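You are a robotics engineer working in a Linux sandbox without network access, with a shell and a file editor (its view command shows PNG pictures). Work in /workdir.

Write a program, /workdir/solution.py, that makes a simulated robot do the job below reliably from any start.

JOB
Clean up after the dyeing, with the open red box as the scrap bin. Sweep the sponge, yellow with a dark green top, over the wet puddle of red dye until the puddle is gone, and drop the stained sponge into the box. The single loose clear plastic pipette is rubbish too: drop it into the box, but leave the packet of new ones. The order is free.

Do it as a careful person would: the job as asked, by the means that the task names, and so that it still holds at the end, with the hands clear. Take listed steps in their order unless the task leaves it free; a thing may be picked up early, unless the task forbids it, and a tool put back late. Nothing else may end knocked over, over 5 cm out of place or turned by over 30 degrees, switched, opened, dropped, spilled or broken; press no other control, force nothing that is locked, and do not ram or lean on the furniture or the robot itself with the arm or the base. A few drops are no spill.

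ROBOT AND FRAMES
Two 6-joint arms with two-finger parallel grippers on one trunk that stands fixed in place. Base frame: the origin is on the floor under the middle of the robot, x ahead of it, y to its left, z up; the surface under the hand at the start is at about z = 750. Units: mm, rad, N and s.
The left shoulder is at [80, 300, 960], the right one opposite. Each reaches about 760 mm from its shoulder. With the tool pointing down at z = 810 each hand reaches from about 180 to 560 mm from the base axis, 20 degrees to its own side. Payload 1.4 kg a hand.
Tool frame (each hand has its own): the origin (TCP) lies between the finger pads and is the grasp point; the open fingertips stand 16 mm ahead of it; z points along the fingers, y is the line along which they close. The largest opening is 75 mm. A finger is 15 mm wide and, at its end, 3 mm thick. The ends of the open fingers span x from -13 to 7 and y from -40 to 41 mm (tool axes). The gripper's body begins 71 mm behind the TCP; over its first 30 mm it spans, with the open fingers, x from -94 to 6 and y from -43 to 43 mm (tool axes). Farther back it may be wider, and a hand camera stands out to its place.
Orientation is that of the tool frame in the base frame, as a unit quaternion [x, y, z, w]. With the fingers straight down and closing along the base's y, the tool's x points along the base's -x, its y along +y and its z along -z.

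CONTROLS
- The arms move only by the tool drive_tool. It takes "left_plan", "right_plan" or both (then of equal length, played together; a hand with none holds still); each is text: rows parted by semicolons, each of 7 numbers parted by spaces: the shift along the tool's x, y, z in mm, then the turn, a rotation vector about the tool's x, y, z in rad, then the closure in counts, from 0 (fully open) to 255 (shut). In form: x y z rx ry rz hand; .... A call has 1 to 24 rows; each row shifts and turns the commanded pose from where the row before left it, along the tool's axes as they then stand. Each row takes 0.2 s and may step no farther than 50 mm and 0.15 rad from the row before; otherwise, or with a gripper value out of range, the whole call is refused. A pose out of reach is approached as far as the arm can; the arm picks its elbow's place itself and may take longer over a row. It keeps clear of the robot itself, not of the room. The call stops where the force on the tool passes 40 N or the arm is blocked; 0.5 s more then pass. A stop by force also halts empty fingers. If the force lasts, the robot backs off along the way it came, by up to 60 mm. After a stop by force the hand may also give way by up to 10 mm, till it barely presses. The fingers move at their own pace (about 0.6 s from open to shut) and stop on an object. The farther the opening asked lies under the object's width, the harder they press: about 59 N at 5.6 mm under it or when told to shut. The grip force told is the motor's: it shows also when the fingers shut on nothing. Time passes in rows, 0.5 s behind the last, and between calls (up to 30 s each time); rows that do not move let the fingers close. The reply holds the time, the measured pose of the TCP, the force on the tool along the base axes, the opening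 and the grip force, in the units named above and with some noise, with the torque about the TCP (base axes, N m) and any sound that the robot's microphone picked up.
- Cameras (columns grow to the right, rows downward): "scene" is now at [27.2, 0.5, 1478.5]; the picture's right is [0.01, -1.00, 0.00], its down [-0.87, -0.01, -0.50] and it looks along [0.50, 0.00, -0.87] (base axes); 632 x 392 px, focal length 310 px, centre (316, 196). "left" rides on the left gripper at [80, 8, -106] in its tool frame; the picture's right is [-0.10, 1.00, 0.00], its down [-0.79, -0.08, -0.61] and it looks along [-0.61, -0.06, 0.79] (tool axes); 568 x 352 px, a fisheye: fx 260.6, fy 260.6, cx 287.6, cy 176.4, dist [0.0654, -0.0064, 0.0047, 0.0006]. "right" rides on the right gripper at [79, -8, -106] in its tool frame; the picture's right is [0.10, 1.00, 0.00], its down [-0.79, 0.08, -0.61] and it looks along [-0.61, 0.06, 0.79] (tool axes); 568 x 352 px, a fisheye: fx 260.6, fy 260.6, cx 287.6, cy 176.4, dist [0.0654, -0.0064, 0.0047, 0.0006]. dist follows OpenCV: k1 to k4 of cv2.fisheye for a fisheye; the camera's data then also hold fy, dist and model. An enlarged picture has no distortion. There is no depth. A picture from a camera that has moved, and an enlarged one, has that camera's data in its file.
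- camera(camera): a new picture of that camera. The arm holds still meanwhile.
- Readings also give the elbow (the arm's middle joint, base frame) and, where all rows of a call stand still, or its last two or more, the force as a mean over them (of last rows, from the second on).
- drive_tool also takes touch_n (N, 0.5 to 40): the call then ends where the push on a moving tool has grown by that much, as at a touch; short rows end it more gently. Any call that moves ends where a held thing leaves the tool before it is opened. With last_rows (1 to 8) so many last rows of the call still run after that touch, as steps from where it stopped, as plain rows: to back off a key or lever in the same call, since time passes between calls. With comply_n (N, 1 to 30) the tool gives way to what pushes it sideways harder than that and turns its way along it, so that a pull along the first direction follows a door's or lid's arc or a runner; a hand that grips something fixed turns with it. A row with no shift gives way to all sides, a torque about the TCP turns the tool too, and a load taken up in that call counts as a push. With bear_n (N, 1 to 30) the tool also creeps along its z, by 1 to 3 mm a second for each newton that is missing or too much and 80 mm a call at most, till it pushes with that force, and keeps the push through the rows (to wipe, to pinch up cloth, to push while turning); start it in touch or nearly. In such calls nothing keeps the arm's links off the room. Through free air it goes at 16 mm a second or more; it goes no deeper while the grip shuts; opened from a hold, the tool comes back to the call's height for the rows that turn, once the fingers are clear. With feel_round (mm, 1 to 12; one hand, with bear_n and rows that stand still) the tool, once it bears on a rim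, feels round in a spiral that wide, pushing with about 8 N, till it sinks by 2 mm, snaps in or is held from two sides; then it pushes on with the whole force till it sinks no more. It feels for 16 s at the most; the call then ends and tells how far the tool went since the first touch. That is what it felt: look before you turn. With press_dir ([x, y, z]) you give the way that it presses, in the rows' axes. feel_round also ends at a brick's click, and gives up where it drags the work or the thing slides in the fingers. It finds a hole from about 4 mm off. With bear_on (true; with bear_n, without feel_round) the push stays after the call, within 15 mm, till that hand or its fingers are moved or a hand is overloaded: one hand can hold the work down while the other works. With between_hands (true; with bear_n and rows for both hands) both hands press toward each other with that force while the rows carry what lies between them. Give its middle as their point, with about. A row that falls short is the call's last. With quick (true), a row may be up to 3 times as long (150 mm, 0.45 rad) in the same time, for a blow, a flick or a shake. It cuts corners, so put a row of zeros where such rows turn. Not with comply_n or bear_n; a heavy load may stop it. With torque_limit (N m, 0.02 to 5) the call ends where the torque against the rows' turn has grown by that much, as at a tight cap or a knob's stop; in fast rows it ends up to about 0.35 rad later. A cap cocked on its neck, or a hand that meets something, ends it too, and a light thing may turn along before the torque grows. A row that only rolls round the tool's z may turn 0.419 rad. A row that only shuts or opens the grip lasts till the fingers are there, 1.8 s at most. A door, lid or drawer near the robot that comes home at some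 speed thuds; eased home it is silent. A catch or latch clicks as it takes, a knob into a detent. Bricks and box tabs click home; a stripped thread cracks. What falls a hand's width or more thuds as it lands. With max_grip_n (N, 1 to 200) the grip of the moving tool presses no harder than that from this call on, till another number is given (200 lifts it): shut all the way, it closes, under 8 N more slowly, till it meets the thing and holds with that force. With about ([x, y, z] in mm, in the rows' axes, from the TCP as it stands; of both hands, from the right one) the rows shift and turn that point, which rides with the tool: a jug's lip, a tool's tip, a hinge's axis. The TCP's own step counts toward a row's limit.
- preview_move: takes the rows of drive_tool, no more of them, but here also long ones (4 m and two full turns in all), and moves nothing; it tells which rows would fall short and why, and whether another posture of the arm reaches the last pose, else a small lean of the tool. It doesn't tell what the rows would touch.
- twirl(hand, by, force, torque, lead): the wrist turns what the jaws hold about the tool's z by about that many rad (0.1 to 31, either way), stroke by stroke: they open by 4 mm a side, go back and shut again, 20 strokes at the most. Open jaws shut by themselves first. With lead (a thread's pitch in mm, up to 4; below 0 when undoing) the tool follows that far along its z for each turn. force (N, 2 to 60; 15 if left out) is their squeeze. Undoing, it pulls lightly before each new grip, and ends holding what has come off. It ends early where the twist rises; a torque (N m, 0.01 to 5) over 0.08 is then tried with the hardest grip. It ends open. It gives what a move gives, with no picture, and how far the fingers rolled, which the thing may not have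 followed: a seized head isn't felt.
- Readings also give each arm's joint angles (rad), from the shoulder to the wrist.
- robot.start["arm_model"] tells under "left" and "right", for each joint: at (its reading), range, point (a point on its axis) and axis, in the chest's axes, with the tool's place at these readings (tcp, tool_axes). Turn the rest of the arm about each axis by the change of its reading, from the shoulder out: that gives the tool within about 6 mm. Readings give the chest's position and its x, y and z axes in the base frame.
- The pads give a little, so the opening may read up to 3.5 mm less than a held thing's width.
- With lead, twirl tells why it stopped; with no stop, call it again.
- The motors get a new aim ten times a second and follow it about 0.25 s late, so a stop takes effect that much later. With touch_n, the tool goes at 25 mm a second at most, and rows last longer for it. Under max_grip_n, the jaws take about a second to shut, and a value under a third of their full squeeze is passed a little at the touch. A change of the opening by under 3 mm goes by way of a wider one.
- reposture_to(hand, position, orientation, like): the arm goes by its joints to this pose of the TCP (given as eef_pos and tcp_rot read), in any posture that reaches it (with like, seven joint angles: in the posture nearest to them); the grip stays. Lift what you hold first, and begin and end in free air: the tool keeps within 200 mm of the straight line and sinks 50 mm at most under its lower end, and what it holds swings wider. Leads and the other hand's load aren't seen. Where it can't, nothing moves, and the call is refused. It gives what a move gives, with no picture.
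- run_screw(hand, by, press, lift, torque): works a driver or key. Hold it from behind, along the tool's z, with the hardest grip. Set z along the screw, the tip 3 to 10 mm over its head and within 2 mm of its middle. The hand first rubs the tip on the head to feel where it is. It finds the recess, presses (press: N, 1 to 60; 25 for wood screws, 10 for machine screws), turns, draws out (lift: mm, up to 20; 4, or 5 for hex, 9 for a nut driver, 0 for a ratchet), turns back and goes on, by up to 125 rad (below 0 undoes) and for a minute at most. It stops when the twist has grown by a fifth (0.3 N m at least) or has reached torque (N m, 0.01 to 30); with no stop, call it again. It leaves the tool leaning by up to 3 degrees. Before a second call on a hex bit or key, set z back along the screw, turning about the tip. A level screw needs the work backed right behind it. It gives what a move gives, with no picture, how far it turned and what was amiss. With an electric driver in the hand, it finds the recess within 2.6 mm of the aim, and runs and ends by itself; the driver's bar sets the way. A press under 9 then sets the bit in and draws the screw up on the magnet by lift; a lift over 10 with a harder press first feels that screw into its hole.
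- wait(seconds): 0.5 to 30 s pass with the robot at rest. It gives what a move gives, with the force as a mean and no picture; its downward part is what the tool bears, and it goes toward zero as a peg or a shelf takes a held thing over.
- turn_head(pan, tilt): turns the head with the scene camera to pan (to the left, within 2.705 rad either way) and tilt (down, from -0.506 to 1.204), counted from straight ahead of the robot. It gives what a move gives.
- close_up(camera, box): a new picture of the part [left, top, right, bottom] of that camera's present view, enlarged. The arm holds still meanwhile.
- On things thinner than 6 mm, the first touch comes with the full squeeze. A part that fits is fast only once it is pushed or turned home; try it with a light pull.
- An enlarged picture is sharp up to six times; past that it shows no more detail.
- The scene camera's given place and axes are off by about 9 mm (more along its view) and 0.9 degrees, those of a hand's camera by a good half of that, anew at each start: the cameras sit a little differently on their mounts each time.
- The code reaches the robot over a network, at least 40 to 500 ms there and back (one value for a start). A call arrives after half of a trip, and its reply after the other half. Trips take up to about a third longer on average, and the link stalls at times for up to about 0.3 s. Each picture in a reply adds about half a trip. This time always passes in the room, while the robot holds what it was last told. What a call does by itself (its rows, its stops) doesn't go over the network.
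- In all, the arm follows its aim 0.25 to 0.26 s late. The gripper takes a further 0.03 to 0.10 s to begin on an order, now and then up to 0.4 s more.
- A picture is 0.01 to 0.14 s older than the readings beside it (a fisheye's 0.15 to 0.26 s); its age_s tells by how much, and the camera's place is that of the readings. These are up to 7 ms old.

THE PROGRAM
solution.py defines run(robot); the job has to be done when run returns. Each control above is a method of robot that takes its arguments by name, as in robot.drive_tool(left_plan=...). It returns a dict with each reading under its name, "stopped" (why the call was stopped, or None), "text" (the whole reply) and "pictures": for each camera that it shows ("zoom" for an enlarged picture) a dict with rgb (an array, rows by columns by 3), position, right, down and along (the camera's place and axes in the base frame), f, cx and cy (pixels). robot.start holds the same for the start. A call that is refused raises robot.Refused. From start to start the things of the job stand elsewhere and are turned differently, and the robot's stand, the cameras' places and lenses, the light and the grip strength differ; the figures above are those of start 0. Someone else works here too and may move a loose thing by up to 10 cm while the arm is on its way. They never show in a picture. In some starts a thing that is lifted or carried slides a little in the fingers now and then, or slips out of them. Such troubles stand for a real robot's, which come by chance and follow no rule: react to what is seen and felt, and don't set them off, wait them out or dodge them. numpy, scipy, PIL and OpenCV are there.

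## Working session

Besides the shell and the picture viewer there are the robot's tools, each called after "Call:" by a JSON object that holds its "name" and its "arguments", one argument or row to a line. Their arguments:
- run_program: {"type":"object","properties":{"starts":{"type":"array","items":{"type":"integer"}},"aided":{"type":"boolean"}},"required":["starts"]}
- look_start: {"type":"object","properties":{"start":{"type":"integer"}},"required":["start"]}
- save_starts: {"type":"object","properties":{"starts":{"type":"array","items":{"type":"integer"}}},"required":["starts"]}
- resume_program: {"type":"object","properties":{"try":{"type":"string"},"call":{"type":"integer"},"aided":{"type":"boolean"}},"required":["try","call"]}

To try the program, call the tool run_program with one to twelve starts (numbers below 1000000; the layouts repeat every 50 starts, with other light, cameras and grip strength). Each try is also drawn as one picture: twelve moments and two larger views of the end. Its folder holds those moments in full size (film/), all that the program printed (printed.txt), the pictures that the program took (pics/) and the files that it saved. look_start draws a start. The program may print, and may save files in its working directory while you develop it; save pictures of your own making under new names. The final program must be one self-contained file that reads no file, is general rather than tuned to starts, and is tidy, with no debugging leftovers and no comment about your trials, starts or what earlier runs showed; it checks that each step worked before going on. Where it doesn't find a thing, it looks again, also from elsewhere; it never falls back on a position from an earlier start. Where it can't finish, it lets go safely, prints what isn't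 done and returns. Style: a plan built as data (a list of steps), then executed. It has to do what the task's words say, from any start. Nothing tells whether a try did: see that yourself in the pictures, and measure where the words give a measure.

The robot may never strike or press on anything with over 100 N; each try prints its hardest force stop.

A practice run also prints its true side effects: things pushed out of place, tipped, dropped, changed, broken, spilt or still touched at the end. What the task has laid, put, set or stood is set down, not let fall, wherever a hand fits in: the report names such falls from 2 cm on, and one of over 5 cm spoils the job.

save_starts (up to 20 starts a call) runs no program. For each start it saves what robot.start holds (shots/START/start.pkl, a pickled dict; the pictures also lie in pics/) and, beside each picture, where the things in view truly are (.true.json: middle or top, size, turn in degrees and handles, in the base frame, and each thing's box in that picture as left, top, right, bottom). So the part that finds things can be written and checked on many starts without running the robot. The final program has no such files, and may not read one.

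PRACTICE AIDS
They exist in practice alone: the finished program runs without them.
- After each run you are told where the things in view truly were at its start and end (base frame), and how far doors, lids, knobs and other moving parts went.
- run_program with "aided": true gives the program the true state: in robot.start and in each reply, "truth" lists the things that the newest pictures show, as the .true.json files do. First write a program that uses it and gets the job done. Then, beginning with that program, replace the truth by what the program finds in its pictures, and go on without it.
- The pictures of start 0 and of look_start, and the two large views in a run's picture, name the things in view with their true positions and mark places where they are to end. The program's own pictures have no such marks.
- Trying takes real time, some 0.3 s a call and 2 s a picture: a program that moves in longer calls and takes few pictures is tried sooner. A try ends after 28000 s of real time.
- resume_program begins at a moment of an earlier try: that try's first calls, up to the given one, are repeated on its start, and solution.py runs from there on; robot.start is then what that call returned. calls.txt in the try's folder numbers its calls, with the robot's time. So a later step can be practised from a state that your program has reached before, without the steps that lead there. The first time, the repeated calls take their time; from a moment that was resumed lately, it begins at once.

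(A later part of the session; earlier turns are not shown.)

```bash
cd /workdir/dev; cat p2_see.py
```

```text
# ---------------------------------------------------------------- seeing

Thing = namedtuple('Thing', 'place yaw score size', defaults=(None,))
WOOD = np.array([1.0, 0.66, 0.44])           # the table's colour once a picture is balanced


def apart(one, other):
    return np.linalg.norm((one.place - other.place)[:2])


def wood_gains(rgb):
    """Channel gains that take out a camera's colour cast, judged by the table's wood."""
    pixels = rgb[(rgb[..., 0] > 110) & (rgb[..., 0] < 245)] + 1.0
    tones, wood = pixels / pixels[:, :1], WOOD
    for spread in (0.6, 0.4, 0.25, 0.2):
        alike = tones[(abs(np.log(tones / wood)) < spread * np.array([1, 1, 1.7])).all(1)]
        if len(alike) > 500:
            wood = np.median(alike, 0)
    return WOOD / wood


def colours(rgb):
    """How much each pixel looks like each of the colours that matter, from 0 to 1."""
    r, g, b = cv2.split(cv2.GaussianBlur(rgb, (0, 0), 0.7) + 1.0)
    tint, lit = b / g - g / r, ramp(r, 25, 40)
    return {
        'red': ramp(g / r, 0.24, 0.17) * lit,
        'lining': np.maximum(ramp(tint, 0.08, 0.15) * ramp(g / r, 0.28, 0.38), ramp(b / r, 0.6, 0.7)),
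        'green': ramp(g / r, 0.95, 1.15) * ramp(b / g, 0.85, 0.72) * ramp(g, 8, 14),
        'yellow': ramp(g / r, 0.42, 0.50) * ramp(tint, -0.15, -0.24) * ramp(g / r, 1.15, 0.95) * lit,
        'wood': ramp(g / r, 0.44, 0.50) * ramp(abs(tint - 0.02), 0.15, 0.11) * ramp(r, 70, 90),
        'hand': ramp(r - b, 32, 22) * ramp(r, 105, 85) * ramp(g - b, 14, 9) * ramp(g / r, 0.35, 0.5),
    }


def blobs(mask, least):
    """The pixel places of each connected patch of a mask, the largest first."""
    _, labels, stats, _ = cv2.connectedComponentsWithStats(mask.astype(np.uint8))
    order = [i for i in np.argsort(-stats[:, 4]) if i and stats[i, 4] >= least]
    return [np.argwhere(labels == i)[:, ::-1] + 0.5 for i in order]


def softened(image, sigma=1.2):
    return cv2.GaussianBlur(image, (0, 0), sigma)


def cuboid_skin(size, step):
    """Points spread over the faces of an upright cuboid, with their outward normals."""
    ticks = [(np.arange(n) + 0.5) / n * s - s / 2 for s in size for n in [int(np.ceil(s / step))]]
    points, normals = [], []
    for axis, sign in grid([0, 1, 2], [-1, 1]).astype(int):
        face = grid(*[[sign * size[axis] / 2] if a == axis else ticks[a] for a in range(3)])
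        points.append(face)
        normals.append(np.tile(np.eye(3)[axis] * sign, (len(face), 1)))
    return np.vstack(points), np.vstack(normals)


def best_pose(scores, guess, reach, shift, yaws):
    """The (x, y, yaw) within reach of the guess that scores best, and its score; searched from coarse to fine."""
    poses, turn = np.r_[guess[:2], 0.0] + grid(span(reach, shift), span(reach, shift), yaws), yaws[1] - yaws[0]
    for _ in range(6):
        score = np.hstack([scores(part) for part in np.array_split(poses, len(poses) // 5000 + 1)])
        best, shift, turn = poses[np.argmax(score)], shift / 2, turn / 2
        poses = best + grid(span(2 * shift, shift), span(2 * shift, shift), span(2 * turn, turn))
    return best, float(score.max())


def fit_cuboid(picture, skin, paints, guess, period, reach):
    """Place and yaw at which a painted cuboid matches the picture best.

    paints is a list of (which skin points, map of their colour).
    """
    points, normals = skin

    def scores(poses):
        turns = turned(poses[:, 2]).transpose(0, 2, 1)
        world = points @ turns + np.c_[poses[:, :2], np.full(len(poses), guess[2])][:, None]
        sight = picture['position'] - world
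        weight = np.maximum(((normals @ turns) * sight).sum(-1), 0) / np.linalg.norm(sight, axis=-1) ** 3
        pixels = project(picture, world)
        match = sum((sample(paint, pixels[:, which], 0.5) * weight[:, which]).sum(1) for which, paint in paints)
        return match / weight.sum(1)

    pose, score = best_pose(scores, guess, reach, reach / 3, np.arange(0, period, np.pi / 12))
    return Thing(np.r_[pose[:2], guess[2]], pose[2], score)


def best_of(things, least):
    return max((thing for thing in things if thing.score > least), key=lambda thing: thing.score, default=None)


def find_box(picture):
    """The open box: red walls with a gold ribbon, under an opening that shows the pale lining."""
    paint = colours(picture['rgb'])
    hidden = 0.5 * paint['hand']
    inside = np.maximum.reduce([paint['lining'] * (1 - hidden), 0.7 * paint['green'], 0.6 * paint['yellow'], hidden])
    walls = np.maximum.reduce([paint['red'], 0.7 * paint['yellow'], hidden])
    skin = cuboid_skin([2 * BOX_HALF, 2 * BOX_HALF, BOX_HEIGHT], 10)
    opening = skin[1][:, 2] > 0
    paints = [(opening, softened(inside)), (~opening, softened(walls))]
    found = []
    for patch in blobs(cv2.dilate(paint['red'], np.ones((5, 5))) > 0.5, 300)[:6]:
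        guess = on_level(picture, patch, TABLE + BOX_HEIGHT / 2).mean(0) + [45, 0, 0]
        if within(guess, (330, 930, -450, 200)):
            found.append(fit_cuboid(picture, skin, paints, guess, np.pi / 2, 75))
    return best_of(found, 0.6)


def box_corners(box, margin=3.0):
    half = BOX_HALF + margin
    return grid([-half, half], [-half, half], [-BOX_HEIGHT / 2, BOX_HEIGHT / 2]) @ turned(box.yaw).T + box.place


def pot_shape():
    """Points on the pot's rim, the two rods of its handle, and its bowl. It leans on the handle, which lies along -x."""
    around_it = heading(np.radians(np.arange(0, 360, 6)))
    rim = around_it * (61 + 6 * np.exp(-(around_it[:, :1] / 0.22) ** 2))
    rods = [np.linspace([-61, 15.5 * side, -4], [-174, 10 * side, -4], 24) for side in (-1, 1)]
    bowl = [around_it * radius - UP * depth for radius, depth in ((52, 12), (46, 26), (40, 40), (32, 52), (16, 52))]
    hook = np.linspace([61, 0, 0], [86, 0, -4], 5)
    lean = Rotation.from_rotvec([0, -0.3, 0])
    return [lean.apply(part) + UP * 62 for part in (rim, *rods, np.vstack([*bowl, hook]))]


def pot_parts(pot):
    return [part @ turned(pot.yaw).T + pot.place for part in pot_shape()]


def pot_outlines(pot):
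    """The pot's rim and each rod of its handle, made a little wider."""
    wider = 2.5 * heading(np.arange(6) * np.pi / 3)
    return [(part[:, None] + wider).reshape(-1, 3) for part in pot_parts(pot)[:3]]


def find_pot(picture, area):
    """The melting pot, by edges that run along its rim and handle. Its place is on the table, under the bowl."""
    level, eye = TABLE + 50, np.asarray(picture['position'])
    view, _ = top_view(picture, area, level, 1.0)
    slopes = np.gradient(softened(np.log(view[..., 1] + 12), 1.2))
    across = 2 * np.arctan2(slopes[1], slopes[0])
    edges = softened(np.dstack([np.cos(across), np.sin(across)]) * ramp(np.hypot(*slopes), 0.02, 0.1)[..., None], 2.0)
    rim, *rods, _ = (part[::2] for part in pot_shape())
    points = np.vstack([rim, *rods])
    normals = np.r_[np.linspace(0, 2 * np.pi, len(rim), endpoint=False), np.full(len(points) - len(rim), np.pi / 2)]

    def scores(poses):
        world = points @ turned(poses[:, 2]).transpose(0, 2, 1) + np.c_[poses[:, :2], np.full(len(poses), TABLE)][:, None]
        flat = eye + (world - eye) * (level - eye[2]) / (world[..., 2:] - eye[2])
        edge = sample(edges, (flat[..., :2] - [area[0], area[2]])[..., ::-1] + 0.5)
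        match = (edge * heading(2 * (normals + poses[:, 2:]))[..., :2]).sum(-1)
        return 0.65 * match[:, :len(rim)].mean(1) + 0.35 * match[:, len(rim):].mean(1)

    middle, reach = np.reshape(area, (2, 2)).mean(1), (area[1] - area[0]) / 2 - 50
    pose, score = best_pose(scores, middle, reach, 5.0, np.radians(np.arange(0, 360, 5)))
    return best_of([Thing(np.r_[pose[:2], TABLE], pose[2], score)], 0.42)


def behind(picture, bodies, places):
    """Which of these places the picture shows within the outline of a body, each given by its points."""
    mask = np.zeros(picture['rgb'].shape[:2], np.float32)
    for points in bodies:
        pixels = np.clip(project(picture, points), -20000, 20000)
        cv2.fillConvexPoly(mask, cv2.convexHull(pixels.astype(np.int32)), 1.0)
    return sample(mask, project(picture, places)) > 0.5


def behind_box(picture, box, places):
    return behind(picture, [box_corners(box)], places)


def find_sponge(picture, area):
    """The sponge on the table, however it lies. Its size is (along its yaw, across, upward)."""
    paint = colours(picture['rgb'])
    green, yellow = (softened(np.maximum(paint[name], 0.3 * paint['hand'])) for name in ('green', 'yellow'))
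    lies = [((0, 1, 2), 2, 1), ((0, 1, 2), 2, -1), ((0, 2, 1), 1, 1), ((1, 2, 0), 1, 1)]
    found = []
    for patch in blobs(green + yellow > 0.7, 150)[:8]:
        places = on_level(picture, patch, TABLE + 20)
        middle = np.median(places, 0)
        if not within(middle, area) or np.ptp(places, axis=0).max() < 45:
            continue
        for order, axis, sign in lies:
            size = SPONGE_SIZE[list(order)]
            skin = cuboid_skin(size, 6)
            scourer = sign * skin[0][:, axis] > SPONGE_SIZE[2] / 2 - SPONGE_GREEN
            fit = fit_cuboid(picture, skin, [(scourer, green), (~scourer, yellow)],
                             np.r_[middle[:2], TABLE + size[2] / 2], np.pi if axis == 2 else 2 * np.pi, 30)
            found.append(fit._replace(size=size))
            if fit.score > 0.78:
                return found[-1]
    return best_of(found, 0.58)


def find_puddle(picture, box):
    """The puddle: a round, deep red patch that lies flat on the wood. Its size is its radius."""
    step = 1.5
    view, places = top_view(picture, WORK_AREA, TABLE, step)
    paint = colours(view)
    found = []
    for patch in blobs((paint['red'] > 0.5) & ~behind_box(picture, box, places), 150):
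        hull = cv2.convexHull(patch.astype(np.int32))
        centre, radius = cv2.minEnclosingCircle(hull)
        ring = np.array(centre) + (radius + 5) * heading(np.linspace(0, 2 * np.pi, 40))[None, :, :2]
        on_wood = sample(paint['wood'], ring).mean()
        if 14 < radius * step < 60 and on_wood > 0.55 and cv2.contourArea(hull) > 0.45 * np.pi * radius ** 2:
            found.append(Thing(places[int(centre[1]), int(centre[0])], 0.0, on_wood * len(patch), radius * step))
    return best_of(found, 0)


Stain = namedtuple('Stain', 'place strength map')


def find_stain(picture, puddle, box):
    """How much redder than clean wood the puddle's place is, and where most. None if it is hidden."""
    view, places = top_view(picture, around(puddle.place, puddle.size + 55), TABLE, 0.5)
    view = softened(view, 2)
    r, g, b = cv2.split(view + 6.0)
    dye = np.where(g < 0.3 * r, 0.3, np.log(r * b / (g * g)))
    table = colours(view)['wood'] + ramp(g / r, 0.5, 0.44) * ramp(r, 40, 60) > 0.5
    table = cv2.morphologyEx(table.astype(np.uint8), cv2.MORPH_CLOSE, np.ones((15, 15))) > 0
    table &= ~behind(picture, [box_corners(box, 12)], places)
    distance = np.linalg.norm((places - puddle.place)[..., :2], axis=-1)
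    spot, surround = distance < puddle.size, table & (distance > puddle.size + 15)
    if table[spot].mean() < 0.6 or surround.sum() < 8000:
        return None
    dye = softened(np.where(table, dye - np.median(dye[surround]), 0).astype(np.float32), 12)
    reddest = spot & (dye > dye[spot].max() - 0.01)
    return Stain(places[reddest].mean(0), float(dye[spot].max()), dye[distance < puddle.size + 25])


def haze_map(picture, area, bodies):
    """Narrow strips with more blue than wood and bamboo have: clear plastic adds it to what lies under it.

    Gives this haze in 1 mm cells, and which cells are seen and not behind one of the bodies.
    """
    view, places = top_view(picture, area, TABLE + PIPETTE_RADIUS, 0.5)
    r, g, b = cv2.split(view + 4.0)
    seen = ((view.max(-1) > 0) & ~behind(picture, bodies, places))[::2, ::2]
    haze = softened(b - 0.82 * g * np.sqrt(g / r), 1.4)[::2, ::2]
    disc = cv2.getStructuringElement(cv2.MORPH_ELLIPSE, (21, 21))
    ground = cv2.erode(np.where(seen, softened(haze, 1.0), 255), disc)
    ground = softened(cv2.dilate(np.where(seen, ground, -255), disc).clip(-30), 1.0)
    return np.clip(haze - ground, -3, 18) * seen, np.float32(seen)

def pipette_pattern(step, focus):
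    """Cells over a pipette near one place along it, as (along, across) from its middle, and the haze due in each."""
    along = span(88, step)
    cells = np.stack(np.meshgrid(along[abs(along - focus) < 110], span(10, step)), -1)
    half = np.interp(cells[..., 0], [-81, -78, -73, -43, -35, 28, 50, 77, 81], [-1.5, 4, 6.5, 6.5, 3.8, 3.8, 2.7, 1.2, -1.5])
    depth = half - abs(cells[..., 1])
    return cells, ramp(depth, -1.3 * step, 1.3 * step) * (1 + 0.7 * ramp(depth, 3.5, 1))


def map_patches(image, poses, cells):
    """What a map of 1 mm cells holds at these cells around each pose (row, column, yaw)."""
    places = cells.reshape(-1, 2) @ turned(poses[:, 2])[:, :2, :2].transpose(0, 2, 1) + poses[:, None, :2]
    return sample(image, places.reshape(-1, cells.shape[1], 2)[..., ::-1] + 0.5).reshape(-1, *cells.shape[:2])


def likeness(patches, seen, pattern, axis):
    """Correlation of the seen part of each patch with the pattern, apart from their means along these axes."""
    count = seen.sum(axis, keepdims=True) + 1e-3
    patches, pattern = (each - (each * seen).sum(axis, keepdims=True) / count for each in (patches, pattern))
    power = ((seen * patches ** 2).sum((1, 2)) + 100) * ((0.3 + 0.7 * seen) * pattern ** 2).sum((1, 2))
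    return (seen * patches * pattern).sum((1, 2)) / np.sqrt(power)


def pipette_candidates(haze, yaws, focus):
    """Poses (row, column, yaw) in a haze map at which a pipette's outline fits roughly."""
    cells, pattern = pipette_pattern(2, focus)
    haze, reach = softened(haze), span(np.hypot(*haze.shape) / 2, 2)
    everywhere = np.stack(np.meshgrid(reach, reach), -1)
    grain = np.float32(everywhere.sum(-1) % 4 / 4)
    found = []
    for yaw in yaws:
        middle = np.r_[np.array(haze.shape) / 2, yaw]
        fit = cv2.matchTemplate(map_patches(haze, middle[None], everywhere)[0] + grain, pattern, cv2.TM_CCOEFF_NORMED)
        _, score, _, (column, row) = cv2.minMaxLoc(fit)
        found.append((score, middle + turned(yaw) @ [*(everywhere[row, column] - cells[0, 0]), 0]))
    distinct = []
    for _, pose in sorted(found, key=lambda match: -match[0]):
        if all(np.linalg.norm((pose - other)[:2]) > 60 or abs(wrapped(pose[2] - other[2])) > 0.2 for other in distinct):
            distinct.append(pose)
    return distinct[:8]


def find_pipette(picture, area, least, bodies, yaws=span(np.pi, 0.043), focus=0.0):
    """The loose pipette; its yaw points from the bulb to the tip.

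    It has to fit as a whole, and also in what sets it apart from any straight line.
    """
    haze, seen = haze_map(picture, area, bodies)
    cells, pattern = pipette_pattern(1, focus)
    found = []
    for best in pipette_candidates(haze, yaws, focus):
        for slide, shift, turn in ((3, 1, 0.015), (3, 1, 0.015), (0.8, 0.3, 0.005)):
            poses = best + grid(span(3 * slide, slide), span(2 * shift, shift), span(2 * turn, turn)) @ turned(best[2]).T
            patches = map_patches(haze, poses, cells), map_patches(seen, poses, cells)
            fits = np.array([likeness(*patches, pattern, axis) for axis in ((-2, -1), -1)])
            pick = np.argmax(fits.sum(0))
            best = poses[pick]
        found.append(Thing(np.r_[best[:2] + [area[0], area[2]], TABLE + PIPETTE_RADIUS], best[2], fits[:, pick].min()))
    return best_of(found, least)


def camera_shift(pictures, position, rotation, gap):
    """How far a hand's camera sits from its stated place (tool axes), told by the open fingertips.

    The pictures are from different poses, the last one from the pose given: only the
    fingers are dark in all of them. None if the fingertips are not made out.
    """
    picture = pictures[-1]
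    dark = True
    for each in pictures:
        r, _, b = cv2.split(softened(each['rgb'], 0.7))
        dark &= r < np.where(b > 0.8 * r, 0.45, 0.3) * np.percentile(r, 92)
    patches = blobs(cv2.morphologyEx(dark.astype(np.uint8), cv2.MORPH_OPEN, np.ones((2, 2))), 2000)
    if not patches:
        return None
    fingers = np.vstack(patches)
    lhs, rhs = [], []
    for side in (-1, 1):
        tip = position + rotation @ [4.0, side * (gap / 2 + 1.7), 16.0]
        near = fingers[(abs(fingers - project(picture, tip)) < 32).all(1)]
        if len(near) < 30:
            return None
        top = near[near[:, 1] < near[:, 1].min() + 2.5]
        ray = rays(picture, [top[:, 0].mean(), top[:, 1].min() - 1.5])
        across = np.eye(3) - np.outer(ray, ray) / (ray @ ray)
        lhs.append(across)
        rhs.append(across @ (tip - picture['position']))
    shift, misfit = np.linalg.lstsq(np.vstack(lhs), np.hstack(rhs), rcond=None)[:2]
    return shift @ rotation if np.linalg.norm(shift) < 26 and misfit[0] < 5 else None
```

```bash
cd /workdir/dev; cat p3_arm.py
```

```text
# ---------------------------------------------------------------- the arms

FINGERS_DOWN = np.diag([-1.0, 1.0, -1.0])
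TIP = np.array([-2.0, 0.0, 16.0])            # middle of the fingertips, in tool axes
WIDE_OPEN = 75.0
TRAVEL_FLOOR = RIM + 35                      # nothing on the hand goes lower than this on the way


def tool_rotation(yaw, pitch, roll=0.0):
    """Fingers down and facing along yaw, then leant forward by pitch and sideways by roll."""
    angles = np.stack(np.broadcast_arrays(yaw, roll, np.negative(pitch)), -1)
    return Rotation.from_euler('ZXY', angles).as_matrix() @ FINGERS_DOWN


def finger_shape(gap, side):
    """Points over one finger, in tool axes: a wedge that grows wider and thicker from its tip."""
    layers = []
    for height in np.linspace(0, 84, 12):
        width, thickness = max(16, 8 + 0.8 * height), np.interp(height, [15, 32, 70], [3, 6.5, 22])
        layers.append(grid(6 - np.linspace(0, width, int(2.5 + width / 9)), side * (gap / 2 + np.r_[0, thickness]), [16 - height]))
    return np.vstack(layers)


def hand_shape(gap):
    """Points over the fingers, body and camera of a hand, in tool axes."""
    parts = [finger_shape(gap, -1), finger_shape(gap, 1)]
    parts.append(grid(np.linspace(-96, 8, 7), np.linspace(-48, 48, 7), [-72, -90, -108]))
    parts.append(grid([-80, -43, -6], [-36, 0, 36], [-130, -160, -190, -220]))
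    parts.append(grid([62, 80, 98], [-25, -8, 8, 25], [-124, -106, -88]))
    parts.append(grid([15, 30, 45], [0], [-125]))
    return np.vstack(parts)


def placed(points, position, rotation):
    """Tool-frame points in the base frame, for one pose or for many."""
    return points @ np.swapaxes(rotation, -1, -2) + np.asarray(position)[..., None, :]


def box_clearance(box, points):
    """The least distance of each set of points from the four walls of the box."""
    local = abs((points - box.place) @ turned(box.yaw))[..., :2] - BOX_HALF
    sideways = np.where(local.max(-1) < 0, -local.max(-1) - 2, np.linalg.norm(np.maximum(local, 0), axis=-1))
    return np.hypot(sideways, np.maximum(points[..., 2] - RIM, 0)).min(-1)


class Obstacles:
    """The tall things beside which the hands work: the box, and the pot if it has been seen."""

    def __init__(self, box, pot):
        self.box, self.pot = box, pot and cKDTree(np.vstack(pot_parts(pot)))

    def clearance(self, points):
        """The room left by each set of points. Room to the pot counts double, since less of it is needed."""
        room = box_clearance(self.box, points)
        if self.pot:
            room = np.minimum(room, 2 * self.pot.query(points, distance_upper_bound=20)[0].min(-1) - 4)
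        return room


class Arm:
    """The reach of one arm. A posture is (swing, wrist radius, wrist height, lean, side lean, roll)."""

    FOREARM_BEND = 0.24

    def __init__(self, start, side):
        model = start['arm_model'][side]
        joints = np.array(model['point']) + start['chest position']
        tcp = np.array(model['tcp']) + start['chest position']
        wrist = np.r_[joints[6][:2], joints[5][2]]
        self.base = np.r_[joints[0][:2], 0.0]
        self.shoulder = np.array([np.linalg.norm((joints[1] - joints[0])[:2]), joints[1][2]])
        self.upper, self.fore = np.linalg.norm(joints[3] - joints[1]), np.linalg.norm(joints[4] - joints[3])
        self.link = np.linalg.norm(wrist - joints[4])
        self.wrist = np.array(model['tool_axes']) @ (wrist - tcp)
        self.bend_limit, self.roll_limit = model['range'][4][1], model['range'][6][1]

    def bearing(self, place):
        return np.arctan2(*(place - self.base)[1::-1])

    def distance(self, place):
        return np.linalg.norm((place - self.base)[..., :2], axis=-1)

    def posture(self, position, rotation):
        wrist = position + rotation @ self.wrist - self.base
        swing = np.arctan2(wrist[..., 1], wrist[..., 0])
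        local = turned(-swing) @ rotation @ FINGERS_DOWN
        lean = np.arctan2(-local[..., 0, 2], local[..., 2, 2])
        return np.stack([swing, np.hypot(wrist[..., 0], wrist[..., 1]) - self.link * np.sin(lean),
                         wrist[..., 2] + self.link * np.cos(lean), lean,
                         np.arcsin(np.clip(-local[..., 1, 2], -1, 1)),
                         np.arctan2(local[..., 1, 0], local[..., 1, 1])], -1)

    def pose(self, posture):
        swing, radius, height, lean, side, roll = posture
        rotation = turned(swing) @ Rotation.from_euler('YXZ', [-lean, side, roll]).as_matrix() @ FINGERS_DOWN
        wrist = self.base + heading(swing) * (radius + self.link * np.sin(lean)) + UP * (height - self.link * np.cos(lean))
        return wrist - rotation @ self.wrist, rotation

    def slack(self, position, rotation):
        """How far these poses are inside the arm's reach and joint ranges, in mm or its like."""
        _, radius, height, lean, side, roll = np.moveaxis(self.posture(position, rotation), -1, 0)
        out, up = radius - self.shoulder[0], height - self.shoulder[1]
        stretch = np.hypot(out, up)
        cosine = (self.fore ** 2 + stretch ** 2 - self.upper ** 2) / (2 * self.fore * stretch)
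        bend = np.pi - lean - np.arctan2(out, up) - np.arccos(np.clip(cosine, -1, 1)) - self.FOREARM_BEND
        return np.minimum.reduce([self.upper + self.fore - stretch, out - 120, 200 * (self.bend_limit - abs(bend)),
                                  200 * (1.2 - abs(side)), 200 * (self.roll_limit - abs(roll))])


class Hand:
    """One arm with its gripper and camera."""

    def __init__(self, robot, side):
        self.robot, self.side, self.arm = robot, side, Arm(robot.start, side)
        self.gains = wood_gains(robot.start['pictures'][side]['rgb'])
        self.camera_shift = None
        self.opening = WIDE_OPEN
        self.load = None
        outward = 1 if side == 'left' else -1
        self.rest = np.array([270.0, 450.0 * outward, 930.0]), tool_rotation(0.6 * outward, 0.0)
        self.read(robot.start)

    def read(self, reply):
        self.position = np.array(reply[self.side + '_eef_pos'], float)
        self.rotation = Rotation.from_quat(reply[self.side + '_tcp_rot']).as_matrix()
        self.gap = reply[self.side + '_finger_gap']
        self.squeeze = reply[self.side + '_finger_force']

    def look(self):
        picture = take_picture(self.robot, self.side, self.gains)
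        if self.camera_shift is not None:
            picture['position'] = picture['position'] + self.rotation @ self.camera_shift
        return picture

    def tip(self):
        return self.position + self.rotation @ TIP

    def finger_outlines(self):
        """The two fingers in the base frame, made a little thicker than they are."""
        return [placed(np.vstack([finger_shape(self.gap + more, side) for more in (-4, 4)]) + [0, 0, 2],
                       self.position, self.rotation) for side in (-1, 1)]

    def shape(self):
        points = hand_shape(max(self.gap, self.opening))
        return np.vstack([points, self.load.points]) if self.load else points

    def play(self, steps, **options):
        """Run rows of (shift, turn). Returns why the arm stopped early, if it did."""
        counts = round(255 * (1 - self.opening / WIDE_OPEN))
        for first in range(0, len(steps), 24):
            plan = '; '.join(' '.join('%.4f' % value for value in step) + ' %d' % counts
                             for step in steps[first:first + 24])
            reply = self.robot.drive_tool(**{self.side + '_plan': plan}, **options)
            self.read(reply)
            if reply['stopped']:
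                return reply['stopped']
        return None

    def steps(self, poses, stride):
        """Rows that lead from the measured pose through these poses."""
        position, rotation, steps = self.position, self.rotation, []
        for goal, facing in poses:
            turn = Rotation.from_matrix(rotation.T @ facing).as_rotvec()
            count = int(max(1, np.ceil(np.linalg.norm(goal - position) / stride), np.ceil(np.linalg.norm(turn) / 0.13)))
            for i in range(count):
                axes = rotation @ Rotation.from_rotvec(turn * i / count).as_matrix()
                steps.append(np.r_[(goal - position) @ axes, turn] / count)
            position, rotation = goal, facing
        return steps

    def follow(self, poses, stride=30.0, **options):
        stopped = self.play(self.steps(poses, stride), **options)
        if stopped:
            raise Trouble('the %s hand was stopped: %s' % (self.side, stopped))

    def move(self, position, rotation, tolerance=6.0, stride=20.0):
        """Go straight there, then make up for what the soft joints fell short. Backs off from what blocks it."""
        before = np.inf
        for _ in range(5):
            self.follow([(position, rotation)], stride)
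            miss = np.linalg.norm(position - self.position)
            if miss < tolerance:
                return
            if miss > max(12, 0.7 * before):
                self.follow([(self.position - 2 * (position - self.position), self.rotation)], stride)
                raise Trouble('the %s hand does not get where it should' % self.side)
            before = miss

    def raised(self, position, rotation):
        """This pose lifted to the height of travel, and drawn in if it is then out of reach."""
        lowest = placed(self.shape(), position, rotation)[:, 2].min()
        position = position + UP * max(0.0, TRAVEL_FLOOR - lowest)
        for _ in range(20):
            if self.arm.slack(position, rotation) > 3:
                break
            position = position - 3 * heading(self.arm.bearing(position))
        return position, rotation

    def rise(self):
        position, rotation = self.raised(self.position, self.rotation)
        if position[2] > self.position[2] + 5:
            self.move(position, rotation, tolerance=12)

    def travel(self, position, rotation):
        """Rise, and go over everything on the table to above this pose, swinging while the arm is short."""
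        self.rise()
        goal = self.raised(position, rotation)
        start, end = self.arm.posture(self.position, self.rotation), self.arm.posture(*goal)
        t = np.linspace(0, 1, 101)[:, None]
        outward = np.sign(self.arm.distance(goal[0]) - self.arm.distance(self.position))
        postures = start + (end - start) * (t + outward * t * (1 - t) * [1, -1, 0, -1, 0, 0])
        effort = np.cumsum((abs(np.diff(postures, axis=0)) / [0.07, 30, 30, 0.09, 0.09, 0.11]).max(1))
        path = [self.raised(*self.arm.pose(postures[i])) for i in np.searchsorted(effort, np.arange(1, effort[-1]))]
        self.follow(path + [goal], stride=45)

    def park(self):
        if np.linalg.norm(self.position - self.rest[0]) > 40:
            self.travel(*self.rest)

    def fingers(self, opening, **options):
        if opening != self.opening:
            self.opening = opening
            self.play([np.zeros(6)], **options)

    def let_go(self):
        load, self.load = self.load, None
        self.fingers(load.kind.opening)
        self.robot.wait(seconds=1.0)
        self.rise()

    def bearing_down(self, force):
        return {'bear_n': force, 'press_dir': (-UP @ self.rotation).tolist()}

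    def touch_down(self, force):
        """Sink until the hand bears lightly on what is under it."""
        for _ in range(3):
            height = self.position[2]
            self.play([np.zeros(6)] * 7, **self.bearing_down(force))
            if height - self.position[2] < 8:
                return

    def holds(self):
        """Whether the fingers still feel the load; a lost one is forgotten."""
        if self.load and not (self.gap > 4 and self.squeeze > 3):
            self.load = None
        return self.load is not None


def balanced(picture, gains):
    return dict(picture, rgb=(picture['rgb'] * gains).astype(np.float32))


def take_picture(robot, camera, gains):
    return balanced(robot.camera(camera=camera)['pictures'][camera], gains)


def take_close_up(robot, camera, gains, frame, points):
    """An enlarged picture of these points; frame is a whole picture from the camera's present place."""
    size = np.array(frame['rgb'].shape[1::-1])
    pixels = project(frame, points)
    low = np.clip(pixels.min(0), 0, size - 40)
    high = np.clip(pixels.max(0), low + 40, size)
    reply = robot.close_up(camera=camera, box=[int(value) for value in (*low, *high)])
    return balanced(reply['pictures']['zoom'], gains)
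```

```bash
cd /workdir/dev; sed -n 1,290p p4_job.py
```

```text
# ---------------------------------------------------------------- choosing poses

PIPETTE_OPENING = 27.0                       # the fingers' opening around the pipette
GRIP = 18.0
STROKE, LANE = 48.0, 12.0                    # half a wiping stroke, and how far the strokes lie apart
# Where along the pipette it may be pinched, and what each place costs: only the bulb gives a hold to carry it by.
PINCHES = {BULB: 0.0, -28.0: 30.0, 0.0: 30.0, 25.0: 30.0, 45.0: 34.0, 60.0: 40.0}

# A pose of the tool; for a grasp also its forward lean, what it costs, and where along the pipette it is.
Choice = namedtuple('Choice', 'position rotation pitch cost along', defaults=(0.0, 0.0, 0.0))
# What a hand holds: its kind, its outline in tool axes, and the pose at which it was picked up.
Load = namedtuple('Load', 'kind points grasp')
# How a thing is let go: the fingers' opening, the margin wanted inside the box, and what makes a good fall.
Kind = namedtuple('Kind', 'name opening margin fall_cost')


def lacking(value, wanted):
    return np.maximum(wanted - value, 0)


def cheapest(choices):
    return min(filter(None, choices), key=lambda choice: choice.cost, default=None)


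def plan_grasp(hand, spot, yaw, opening, obstacles, best_pitch, keep):
    """The best pose with the fingertips at spot and the hand facing along yaw or against it, or None.

    keep is an earlier choice whose rotation is to be kept where that is possible.
    """
    yaw, pitch, roll = grid([yaw, yaw + np.pi], np.radians(np.arange(0, 39, 3)), np.radians(span(24, 3))).T
    rotations = tool_rotation(yaw, pitch, roll)
    positions = spot - rotations @ TIP
    slack = np.minimum(*(hand.arm.slack(positions + UP * lift, rotations) for lift in (0, 60)))
    clearance, reached = np.zeros(len(yaw)), slack > 4
    clearance[reached] = obstacles.clearance(placed(hand_shape(opening), positions[reached], rotations[reached]))
    cost = (20 * abs(pitch - best_pitch) + 100 * abs(roll) + 6 * abs(wrapped(yaw - hand.arm.bearing(spot)))
            + 0.6 * lacking(slack, 25) + 0.7 * lacking(clearance, 30) + 2 * lacking(clearance, 12))
    if keep:
        cost += 40 * Rotation.from_matrix(keep.rotation.T @ rotations).magnitude()
    best = np.argmin(np.where(clearance > 2, cost, np.inf))
    return Choice(positions[best], rotations[best], pitch[best], cost[best]) if clearance[best] > 2 else None


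def sponge_grasp(hand, sponge, obstacles, keep=None):
    spot = np.r_[sponge.place[:2], TABLE + sponge.size[2] - 19]
    return plan_grasp(hand, spot, sponge.yaw, WIDE_OPEN, obstacles, 0.35, keep)


def pinch_spot(pipette, along):
    return np.r_[pipette.place[:2], TABLE + 1] + along * heading(pipette.yaw)


def pipette_line(pipette):
    return pipette.place + np.outer(np.linspace(-PIPETTE_HALF, PIPETTE_HALF, 17), heading(pipette.yaw))


def pipette_grasp(hand, pipette, along, obstacles, best_pitch, keep=None):
    grasp = plan_grasp(hand, pinch_spot(pipette, along), pipette.yaw, PIPETTE_OPENING, obstacles, best_pitch, keep)
    return grasp and grasp._replace(along=along, cost=grasp.cost + PINCHES[along])


def plan_slide(pipette, grasp, obstacles):
    """The pose to which a pinched pipette has to slide, if at all, to be taken by its bulb and lifted."""
    pivot, facing = pinch_spot(pipette, grasp.along), tool_rotation(pipette.yaw, 0.25)
    needed = [pipette_line(pipette) + UP * height for height in range(10, 100, 10)]
    needed.append(placed(hand_shape(PIPETTE_OPENING), grasp.position, grasp.rotation))
    if grasp.along != BULB:
        needed.append(placed(hand_shape(PIPETTE_OPENING + 12), pinch_spot(pipette, BULB) - facing @ TIP, facing))
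    moves = grid(span(48, 8), span(48, 8), [0], np.radians(span(24, 6)))
    clearance = obstacles.clearance(placed(np.vstack(needed) - pivot, pivot + moves[:, :3], turned(moves[:, 3])))
    *shift, turn = moves[np.argmin(np.linalg.norm(moves[:, :3], axis=1) + 60 * abs(moves[:, 3]) + 6 * lacking(clearance, 8))]
    return grasp._replace(position=pivot + shift + turned(turn) @ (grasp.position - pivot), rotation=turned(turn) @ grasp.rotation)


def pipette_fall_cost(points):
    """For pipettes in the box's axes: best is one that goes in bulb first and has a diagonal to topple along."""
    line = points[:, -1] - points[:, 0]
    toward = line[:, :2] / np.linalg.norm(line[:, :2], axis=1, keepdims=True)
    run = ((BOX_HALF - np.sign(toward) * points[:, 0, :2]) / np.maximum(abs(toward), 1e-6)).min(1)
    return 0.5 * (lacking(run, 140) + lacking(line[:, 2], 100) + lacking(140, line[:, 2]))


def sponge_fall_cost(points):
    """For sponges in the box's axes: best is one that lies level."""
    return 0.2 * np.ptp(points[..., 2], axis=1)


PIPETTE = Kind('pipette', 40.0, 28.0, pipette_fall_cost)
SPONGE = Kind('sponge', 72.0, 17.0, sponge_fall_cost)


def pipette_load(pipette, grasp):
    return Load(PIPETTE, (pipette_line(pipette)[::4] - grasp.position) @ grasp.rotation, grasp)


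def sponge_load(sponge, grasp):
    corners = grid(*[[-half, half] for half in sponge.size / 2]) @ turned(sponge.yaw).T + sponge.place
    return Load(SPONGE, (corners - grasp.position) @ grasp.rotation, grasp)


def plan_drop(hand, load, box, least_margin):
    """The best pose from which to let the load fall into the box, or None.

    The load's lower end is at the rim or under it, and at least least_margin inside the walls.
    Higher parts may be nearer to the walls, since they follow it in.
    """
    angles = np.radians(grid(-np.arange(0, 81, 5), span(36, 9), span(63, 9)))
    rotations = turned(hand.arm.bearing(box.place)) @ Rotation.from_euler('YXZ', angles).as_matrix() @ FINGERS_DOWN
    outline = load.points @ np.swapaxes(turned(-box.yaw) @ rotations, 1, 2)
    bottom = outline[..., 2:].min(1, keepdims=True)
    leeway = 0.2 * (outline[..., 2:] - bottom)
    low, high = (outline[..., :2] + leeway).min(1), (outline[..., :2] - leeway).max(1)
    shifts = grid(span(30, 6), span(30, 6), [12, 0, -12, -26, -40])
    margins = (BOX_HALF - 2 - (high - low)[:, None] / 2 - abs(shifts[:, :2])).min(-1)
    turn, shift = np.nonzero(margins >= least_margin)
    origins, rotations = shifts[shift] - np.c_[(low + high) / 2, bottom[:, 0]][turn], rotations[turn]
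    positions = origins @ turned(box.yaw).T + np.r_[box.place[:2], RIM]
    slack = np.minimum(*(hand.arm.slack(positions + UP * lift, rotations) for lift in (0, 25 - shifts[shift, 2:])))
    cost = (load.kind.fall_cost(outline[turn] + origins[:, None]) + 2 * lacking(margins[turn, shift], load.kind.margin)
            + lacking(slack, 22) + 0.25 * shifts[shift, 2] + 15 * abs(rotations[:, 2, 1]) + 10 * rotations[:, 2, 2])
    order = np.flatnonzero(slack > 5)
    order = order[np.argsort(cost[order])]
    shape = hand_shape(load.kind.opening)
    for first in range(0, len(order), 500):
        batch = order[first:first + 500]
        points = placed(shape, positions[batch], rotations[batch])
        beside = (abs((points - box.place) @ turned(box.yaw))[..., :2] > BOX_HALF).any(-1)
        clear = batch[(box_clearance(box, points) > 16) & ~(beside & (points[..., 2] < RIM - 15)).any(1)]
        if len(clear):
            return Choice(positions[clear[0]], rotations[clear[0]])
    return None


def plan_wipe(hand, spot, obstacles):
    """The pose with the sponge flat over this spot from which strokes to both sides are free."""
    turn, ahead, aside = grid(np.radians(span(100, 10)), span(16, 8), span(24, 12)).T
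    yaws = hand.arm.bearing(spot) + turn
    rotations = tool_rotation(yaws, hand.load.grasp.pitch)
    outline = hand.load.points @ np.swapaxes(rotations, 1, 2)
    middles = spot - np.c_[outline.mean(1)[:, :2], outline.min(1)[:, 2]]
    middles += ahead[:, None] * heading(yaws) + aside[:, None] * rotations[..., 1]
    slack, clearance = [], []
    for along, across in grid([-LANE, LANE], [-STROKE, 0, STROKE]):
        ends = middles + along * heading(yaws) + across * rotations[..., 1]
        slack.append(hand.arm.slack(ends, rotations))
        clearance.append(obstacles.clearance(placed(hand.shape(), ends, rotations)))
    slack, clearance = np.min(slack, 0), np.min(clearance, 0)
    cost = 10 * abs(turn) + abs(ahead) + 0.7 * abs(aside) + 0.6 * lacking(slack, 30) + 2 * lacking(clearance, 30)
    best = np.argmin(np.where(slack > -10, cost, np.inf))
    if slack[best] <= -10:
        raise Trouble('the puddle is out of reach')
    return Choice(middles[best], rotations[best])


def plan_set_down(giver, taker, picture, obstacles):
    """Where giver can lay the pipette on bare wood so that taker can pick it up by the bulb, or None."""
    area, step = (270, 760, -330, 130), 2.0
    view, _ = top_view(picture, area, TABLE, step)
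    bare = cv2.morphologyEx((colours(view)['wood'] > 0.5).astype(np.uint8), cv2.MORPH_CLOSE, np.ones((2, 2)))
    room = cv2.distanceTransform(np.pad(bare, 1), cv2.DIST_L2, 3)[1:-1, 1:-1] * step
    x, y, yaw, tilt = grid(np.arange(300, 620, 12), np.arange(-240, 100, 12), np.radians(span(110, 10)), [0, 0.1, 0.2]).T
    bulbs = np.c_[x, y, np.full(len(x), TABLE + 1)]
    along = np.linspace(-PIPETTE_HALF, PIPETTE_HALF, 12) - BULB
    cells = (bulbs[:, None] + along[:, None] * heading(yaw)[:, None] - [area[0], area[2], 0])[..., 1::-1] / step + 0.5
    free = (np.vstack([sample(room, part) for part in np.array_split(cells, 4)]) - 14 * (along < 30)).min(1)
    backward = giver.load.points[-1, 0] > giver.load.points[0, 0]
    rotations = tool_rotation(yaw + np.pi * backward, giver.load.grasp.pitch + (-tilt if backward else tilt))
    positions = bulbs - rotations @ TIP
    theirs = tool_rotation(yaw, np.clip((taker.arm.distance(bulbs) - 430) / 260, 0.1, 0.5))
    slack = np.minimum(giver.arm.slack(positions + 40 * UP, rotations), taker.arm.slack(bulbs - theirs @ TIP + 60 * UP, theirs))
    cost = 2 * lacking(free, 35) + lacking(slack, 25) + 8 * abs(yaw) + 100 * tilt + 0.15 * lacking(-taker.arm.distance(bulbs), -470)
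    hopeful = np.flatnonzero((free > 12) & (slack > 8))
    hopeful = hopeful[np.argsort(cost[hopeful])[:600]]
    for facing in (rotations[hopeful], theirs[hopeful]):
        clearance = obstacles.clearance(placed(hand_shape(PIPETTE.opening), bulbs[hopeful] - facing @ TIP, facing))
        cost[hopeful] += np.where(clearance > 15, lacking(clearance, 35), np.inf)
    return cheapest(Choice(positions[i], rotations[i], cost=cost[i]) for i in hopeful if np.isfinite(cost[i]))


# ---------------------------------------------------------------- the job

class Job:
    """The hands, the head camera, what is known of the table, and the steps that clean it."""

    HEAD_POSES = [(0.0, 0.95), (-0.3, 0.85), (0.3, 1.05)]
    BIN_AREA = (270.0, 900.0, -380.0, 130.0)
    PIPETTE_AREAS = [(300.0, 760.0, 0.0, 460.0), (270.0, 730.0, -340.0, 160.0), (500.0, 900.0, -380.0, 220.0)]

    def __init__(self, robot):
        self.robot = robot
        self.left, self.right = self.hands = Hand(robot, 'left'), Hand(robot, 'right')
        self.gains = wood_gains(robot.start['pictures']['scene']['rgb'])
        self.head, self.frame = None, None
        self.offset = np.zeros(3)            # from where the head camera sees things to where the hands find them
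        self.box = self.pot = self.puddle = None
        self.sponge_used = False

    # looking

    def turn_head(self, head):
        if head != self.head:
            self.robot.turn_head(pan=head[0], tilt=head[1])
            self.head, self.frame = head, take_picture(self.robot, 'scene', self.gains)

    def view(self, area, height=0.0):
        """An enlarged head picture of this part of the table."""
        corners = grid(area[:2], area[2:], [TABLE, TABLE + height])
        picture = take_close_up(self.robot, 'scene', self.gains, self.frame, corners)
        return dict(picture, position=picture['position'] + self.offset)

    def clear_view(self):
        for hand in self.hands:
            hand.park()

    def search(self, name, find):
        """Look for something with the hands out of the way, if need be from several head poses."""
        self.clear_view()
        for head in self.HEAD_POSES:
            self.turn_head(head)
            found = find()
            if found:
                return found
        raise Trouble('the %s is not to be seen' % name)

    def trim(self, shift):
        """Shift all that the head camera sees, so that it agrees with what a hand has found."""
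        shift = shift * [1, 1, 0]
        self.offset = self.offset + shift
        self.box, self.pot, self.puddle = (thing and thing._replace(place=thing.place + shift)
                                           for thing in (self.box, self.pot, self.puddle))

    def close_in(self, name, from_head, from_hand):
        """Find a thing with the head camera and then with a hand's, and trim the head camera by the difference.

        A large difference may be a moved thing, so it counts only if the head sees the thing in the same place again.
        """
        before = None
        for _ in range(3):
            self.locate_box()
            seen = self.search(name, from_head)
            hand, grasp, found = from_hand(seen)
            if apart(found, seen) < 24 or before and apart(seen, before) < 5:
                self.trim(found.place - seen.place)
                return hand, grasp, found
            before = seen
        raise Trouble('the %s does not stay put' % name)

    def obstacles(self):
        return Obstacles(self.box, self.pot)

    def locate_box(self):
        self.box = self.search('box', lambda: find_box(self.view(self.BIN_AREA, BOX_HEIGHT)))

    def box_is_in_place(self):
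        """Look at the box again past the arms."""
        seen = find_box(self.view(around(self.box.place, 190), BOX_HEIGHT))
        return bool(seen and apart(seen, self.box) < 10
                    and abs(wrapped(seen.yaw - self.box.yaw, np.pi / 2)) < 0.15)

    def loose_sponge(self):
        for area in (self.BIN_AREA, WORK_AREA):
            picture = self.view(area)
            sponge = find_sponge(picture, WORK_AREA)
            if sponge and not behind_box(picture, self.box, sponge.place[None, None]).all():
                return sponge
        return None

    def loose_pipette(self):
        """The pipette, unless it is in the box. The pot is looked for along with it, since it may hide a part."""
        for area in self.PIPETTE_AREAS:
            picture = self.view(area, 60)
            self.pot = find_pot(picture, area) or self.pot
            bodies = [box_corners(self.box), *(pot_outlines(self.pot) if self.pot else [])]
            rough = find_pipette(picture, area, 0.55, bodies)
            if rough:
                near = around(rough.place, 105)
                pipette = find_pipette(self.view(near), near, 0.68, bodies, rough.yaw + span(0.2, 0.04))
                if pipette:
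                    return pipette
        return None

    def pipette_under(self, hand, expected, along):
        return find_pipette(hand.look(), around(expected.place, 135), 0.48, [box_corners(self.box), *hand.finger_outlines()],
                            expected.yaw + span(0.2, 0.04), along)

    # handling

    def holder(self, kind):
```

```bash
cd /workdir/dev; sed -n 290,560p p4_job.py
```

```text
    def holder(self, kind):
        return next((hand for hand in self.hands if hand.holds() and hand.load.kind is kind), None)

    def hover(self, hand, grasp, name, find):
        """Look for a thing with the hand's camera from above its grasp, if need be from several heights."""
        if not grasp:
            raise Trouble('the %s is out of reach' % name)
        for attempt, back in enumerate((70, 110, 50)):
            position = grasp.position + 25 * UP - back * grasp.rotation[:, 2]
            if not attempt:
                hand.travel(position, grasp.rotation)
                hand.fingers(WIDE_OPEN)
            hand.move(position, grasp.rotation, tolerance=5)
            found = find()
            if found:
                return hand, grasp, found
        raise Trouble('the %s is not where it was' % name)

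    def grip(self, hand, load, gaps):
        opening = hand.opening
        hand.fingers(0.0, max_grip_n=GRIP)
        if not gaps[0] < hand.gap < gaps[1]:
            gap = hand.gap
            hand.fingers(opening)
            raise Trouble('the fingers shut to %.0f mm, not on the %s' % (gap, load.kind.name))
        hand.load = load

    def lift(self, hand):
        name = hand.load.kind.name
        hand.rise()
        if not hand.holds():
            raise Trouble('the %s did not come up with the hand' % name)
        return hand

    def hover_over_sponge(self, sponge):
        hand = self.right
        return self.hover(hand, sponge_grasp(hand, sponge, self.obstacles()), 'sponge',
                          lambda: find_sponge(hand.look(), around(sponge.place, 130)))

    def pick_sponge(self):
        """Grip the sponge across its width, once a look from just above shows the hand to be over it."""
        hand, grasp, sponge = self.close_in('sponge', self.loose_sponge, self.hover_over_sponge)
        for _ in range(5):
            aim, before, grasp = sponge, grasp, sponge_grasp(hand, sponge, self.obstacles(), grasp)
            if not grasp:
                raise Trouble('the sponge is out of reach')
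            if np.linalg.norm(grasp.position - before.position) > 35:
                hand.travel(grasp.position, grasp.rotation)
            hand.move(grasp.position + 42 * UP, grasp.rotation, tolerance=3)
            sponge = find_sponge(hand.look(), around(aim.place, 130))
            if not sponge:
                raise Trouble('the sponge is not where it was')
            if apart(sponge, aim) < 5 and abs(wrapped(sponge.yaw - aim.yaw, np.pi)) < 0.12:
                hand.move(grasp.position + sponge.place - aim.place, grasp.rotation, tolerance=3, stride=10)
                self.grip(hand, sponge_load(aim, grasp), (10, 68))
                return self.lift(hand)
        raise Trouble('the hand does not come to rest over the sponge')

    def pipette_taker(self, pipette):
        """The hand and grasp for the pipette; best is one from which it gets to the box without changing hands."""
        obstacles, options = self.obstacles(), []
        for hand in self.hands:
            grasp = cheapest(pipette_grasp(hand, pipette, along, obstacles, 0.1) for along in PINCHES)
            if grasp and grasp.along == BULB and not plan_drop(hand, pipette_load(pipette, grasp), self.box, 22):
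                grasp = pipette_grasp(hand, pipette, BULB, obstacles, 0.45)
                grasp = grasp._replace(cost=grasp.cost + 40)
            options.append((hand, grasp))
        return min(options, key=lambda option: option[1].cost if option[1] else np.inf)

    def hover_over_pipette(self, pipette):
        hand, grasp = self.pipette_taker(pipette)
        return self.hover(hand, grasp, 'pipette', lambda: self.pipette_under(hand, pipette, grasp.along))

    def pinch_pipette(self):
        """Pinch the pipette between the fingertips, once a look from just above shows them to be astride it."""
        hand, grasp, pipette = self.close_in('pipette', self.loose_pipette, self.hover_over_pipette)
        hand.fingers(PIPETTE_OPENING)
        for _ in range(5):
            aim, grasp = pipette, pipette_grasp(hand, pipette, grasp.along, self.obstacles(), grasp.pitch, grasp)
            if not grasp:
                raise Trouble('the pipette is out of reach')
            hand.move(grasp.position + 22 * UP, grasp.rotation, tolerance=2.5, stride=15)
            pipette = self.pipette_under(hand, aim, grasp.along)
            if not pipette or apart(pipette, aim) > 14:
                raise Trouble('the pipette is not where it was')
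            self.trim(pipette.place - aim.place)
            miss = abs((pinch_spot(pipette, grasp.along) - hand.tip()) @ turned(aim.yaw))
            if miss[0] < 6 and miss[1] < 3.2 and abs(wrapped(pipette.yaw - aim.yaw)) < 0.1:
                grasp = grasp._replace(position=grasp.position + pipette.place - aim.place)
                hand.move(hand.position - 14 * UP, grasp.rotation, tolerance=15, stride=6)
                hand.touch_down(2)
                self.grip(hand, pipette_load(pipette, grasp), (7, 15) if grasp.along == BULB else (-1, 11))
                return hand, pipette
        raise Trouble('the hand does not come to rest over the pipette')

    def pick_pipette(self):
        """Lift the pipette by its bulb. One that lies under the pot's rim or handle is first drawn out by a free part."""
        for _ in range(3):
            hand, pipette = self.pinch_pipette()
            grasp = hand.load.grasp
            try:
                clear = plan_slide(pipette, grasp, self.obstacles())
                if not np.allclose(clear.position, grasp.position):
                    start = hand.position + 5 * UP
                    hand.follow([(start, grasp.rotation)])
                    hand.move(start + clear.position - grasp.position, clear.rotation, tolerance=5, stride=8)
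            finally:
                if grasp.along != BULB:
                    hand.let_go()
            if grasp.along == BULB:
                return self.lift(hand)
        raise Trouble('the pipette does not come clear of the pot')

    def set_down(self, hand, place):
        hand.travel(place.position, place.rotation)
        hand.move(place.position + 25 * UP, place.rotation, tolerance=4)
        hand.move(place.position + 8 * UP, place.rotation, tolerance=15, stride=6)
        hand.touch_down(2)
        hand.let_go()

    def hand_over(self, hand):
        """Lay the pipette where the other hand can take it. False if there is no room for that."""
        self.locate_box()
        other = self.right if hand is self.left else self.left
        place = plan_set_down(hand, other, self.view(self.BIN_AREA), self.obstacles())
        if place:
            self.set_down(hand, place)
        return place is not None

    def drop_in_box(self, hand, margins):
        """Lower the load into the box and let go. False if this hand cannot get it there."""
        name = hand.load.kind.name
        for _ in range(4):
            drop = next(filter(None, (plan_drop(hand, hand.load, self.box, margin) for margin in margins)), None)
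            if not drop:
                return False
            hand.travel(drop.position, drop.rotation)
            hand.move(*hand.raised(drop.position, drop.rotation), tolerance=5)
            if self.box_is_in_place():
                break
            before = self.box
            self.locate_box()
            if apart(self.box, before) < 4:
                hand.travel(drop.position, drop.rotation)
                hand.move(*hand.raised(drop.position, drop.rotation), tolerance=5)
                break
        else:
            raise Trouble('the box does not stay put')
        hand.move(drop.position, drop.rotation, tolerance=5, stride=10)
        if not hand.holds():
            raise Trouble('the %s slipped out on the way to the box' % name)
        hand.let_go()
        return True

    def rub(self, hand, spot):
        """Sweep the sponge to and fro over this spot, bearing lightly on the table."""
        flat = plan_wipe(hand, spot, self.obstacles())
        hand.travel(flat.position, flat.rotation)
        hand.move(flat.position + 15 * UP, flat.rotation, tolerance=4)
        hand.touch_down(3)
        self.sponge_used = True
        across = flat.rotation[:, 1]
        along = np.cross(across, UP)
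        for lane in (0, LANE, -LANE, 0):
            here = np.r_[flat.position[:2], hand.position[2]]
            ends = [here + lane * along + side * STROKE * across for side in (1, -1, 1, -1, 0)]
            hand.follow([(end, hand.rotation) for end in ends], stride=20, **hand.bearing_down(4))
            if not hand.holds():
                raise Trouble('the sponge slipped out while wiping')
        hand.move(flat.position + 50 * UP, flat.rotation, tolerance=10)

    # steps

    def get_ready(self):
        """Move the hands out of the view, and find out how their cameras sit."""
        self.turn_head(self.HEAD_POSES[0])
        for hand in self.hands:
            pictures = [balanced(self.robot.start['pictures'][hand.side], hand.gains)]
            hand.park()
            for turn in (0.4, -0.8, 0.0):
                if hand.camera_shift is None:
                    pictures.append(hand.look())
                    hand.camera_shift = camera_shift(pictures, hand.position, hand.rotation, hand.gap)
                if hand.camera_shift is None:
                    hand.move(hand.position, turned(turn) @ hand.rotation)
        self.locate_box()

    def bin_pipette(self):
        """Bring the pipette to the box, by way of the table if the hand that has it cannot reach."""
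        for _ in range(2):
            hand = self.holder(PIPETTE) or self.pick_pipette()
            if self.drop_in_box(hand, (22,) if hand is self.left else (22, 14, 8)):
                break
            if not self.hand_over(hand) and self.drop_in_box(hand, (14, 8)):
                break
        else:
            raise Trouble('neither hand gets the pipette to the box')
        self.locate_box()
        if self.loose_pipette():
            raise Trouble('the pipette lies outside the box')

    def wipe_puddle(self):
        """Wipe until the wood looks clean and a further round changes nothing."""
        if not self.puddle:
            self.puddle = self.search('puddle', lambda: find_puddle(self.view(self.BIN_AREA), self.box))
        hand = self.holder(SPONGE) or self.pick_sponge()
        puddle = self.puddle
        aim, before = puddle.place, None
        for _ in range(6):
            if not self.box_is_in_place():
                self.locate_box()
            self.rub(hand, aim)
            stain = self.search('wiped spot', lambda: find_stain(self.view(around(puddle.place, 100)), puddle, self.box))
            if before and stain.strength < 0.06 and (before.map - stain.map).max() < 0.012:
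                return
            aim, before = (puddle.place + stain.place) / 2, stain
        raise Trouble('some dye is left on the table')

    def bin_sponge(self):
        if not self.drop_in_box(self.holder(SPONGE) or self.pick_sponge(), (12, 6, 0)):
            raise Trouble('the box is out of reach')
        self.clear_view()
        if self.loose_sponge():
            raise Trouble('the sponge lies outside the box')

    def stand_clear(self):
        """Put back whatever is still held, and move the hands away."""
        for hand in self.hands:
            if hand.holds():
                self.set_down(hand, hand.load.grasp)
        self.clear_view()


# A step is tried so many times, provided that the job has what it needs by then.
Step = namedtuple('Step', 'goal action tries needs')

PLAN = [
    Step('find the box', Job.get_ready, tries=2, needs=[]),
    Step('drop the pipette into the box', Job.bin_pipette, tries=6, needs=['box']),
    Step('move the hands clear', Job.stand_clear, tries=2, needs=[]),
    Step('wipe up the puddle', Job.wipe_puddle, tries=6, needs=['box']),
    Step('drop the sponge into the box', Job.bin_sponge, tries=6, needs=['box', 'sponge_used']),
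    Step('move the hands clear', Job.stand_clear, tries=2, needs=[]),
]


def carry_out(job, step):
    if not all(getattr(job, need) for need in step.needs):
        return False
    for _ in range(step.tries):
        try:
            step.action(job)
            return True
        except (Trouble, job.robot.Refused) as trouble:
            print('%s: %s' % (step.goal, trouble))
    return False


def run(robot):
    job = Job(robot)
    for step in PLAN:
        print('%s: %s' % (step.goal, 'done' if carry_out(job, step) else 'NOT DONE'))
```

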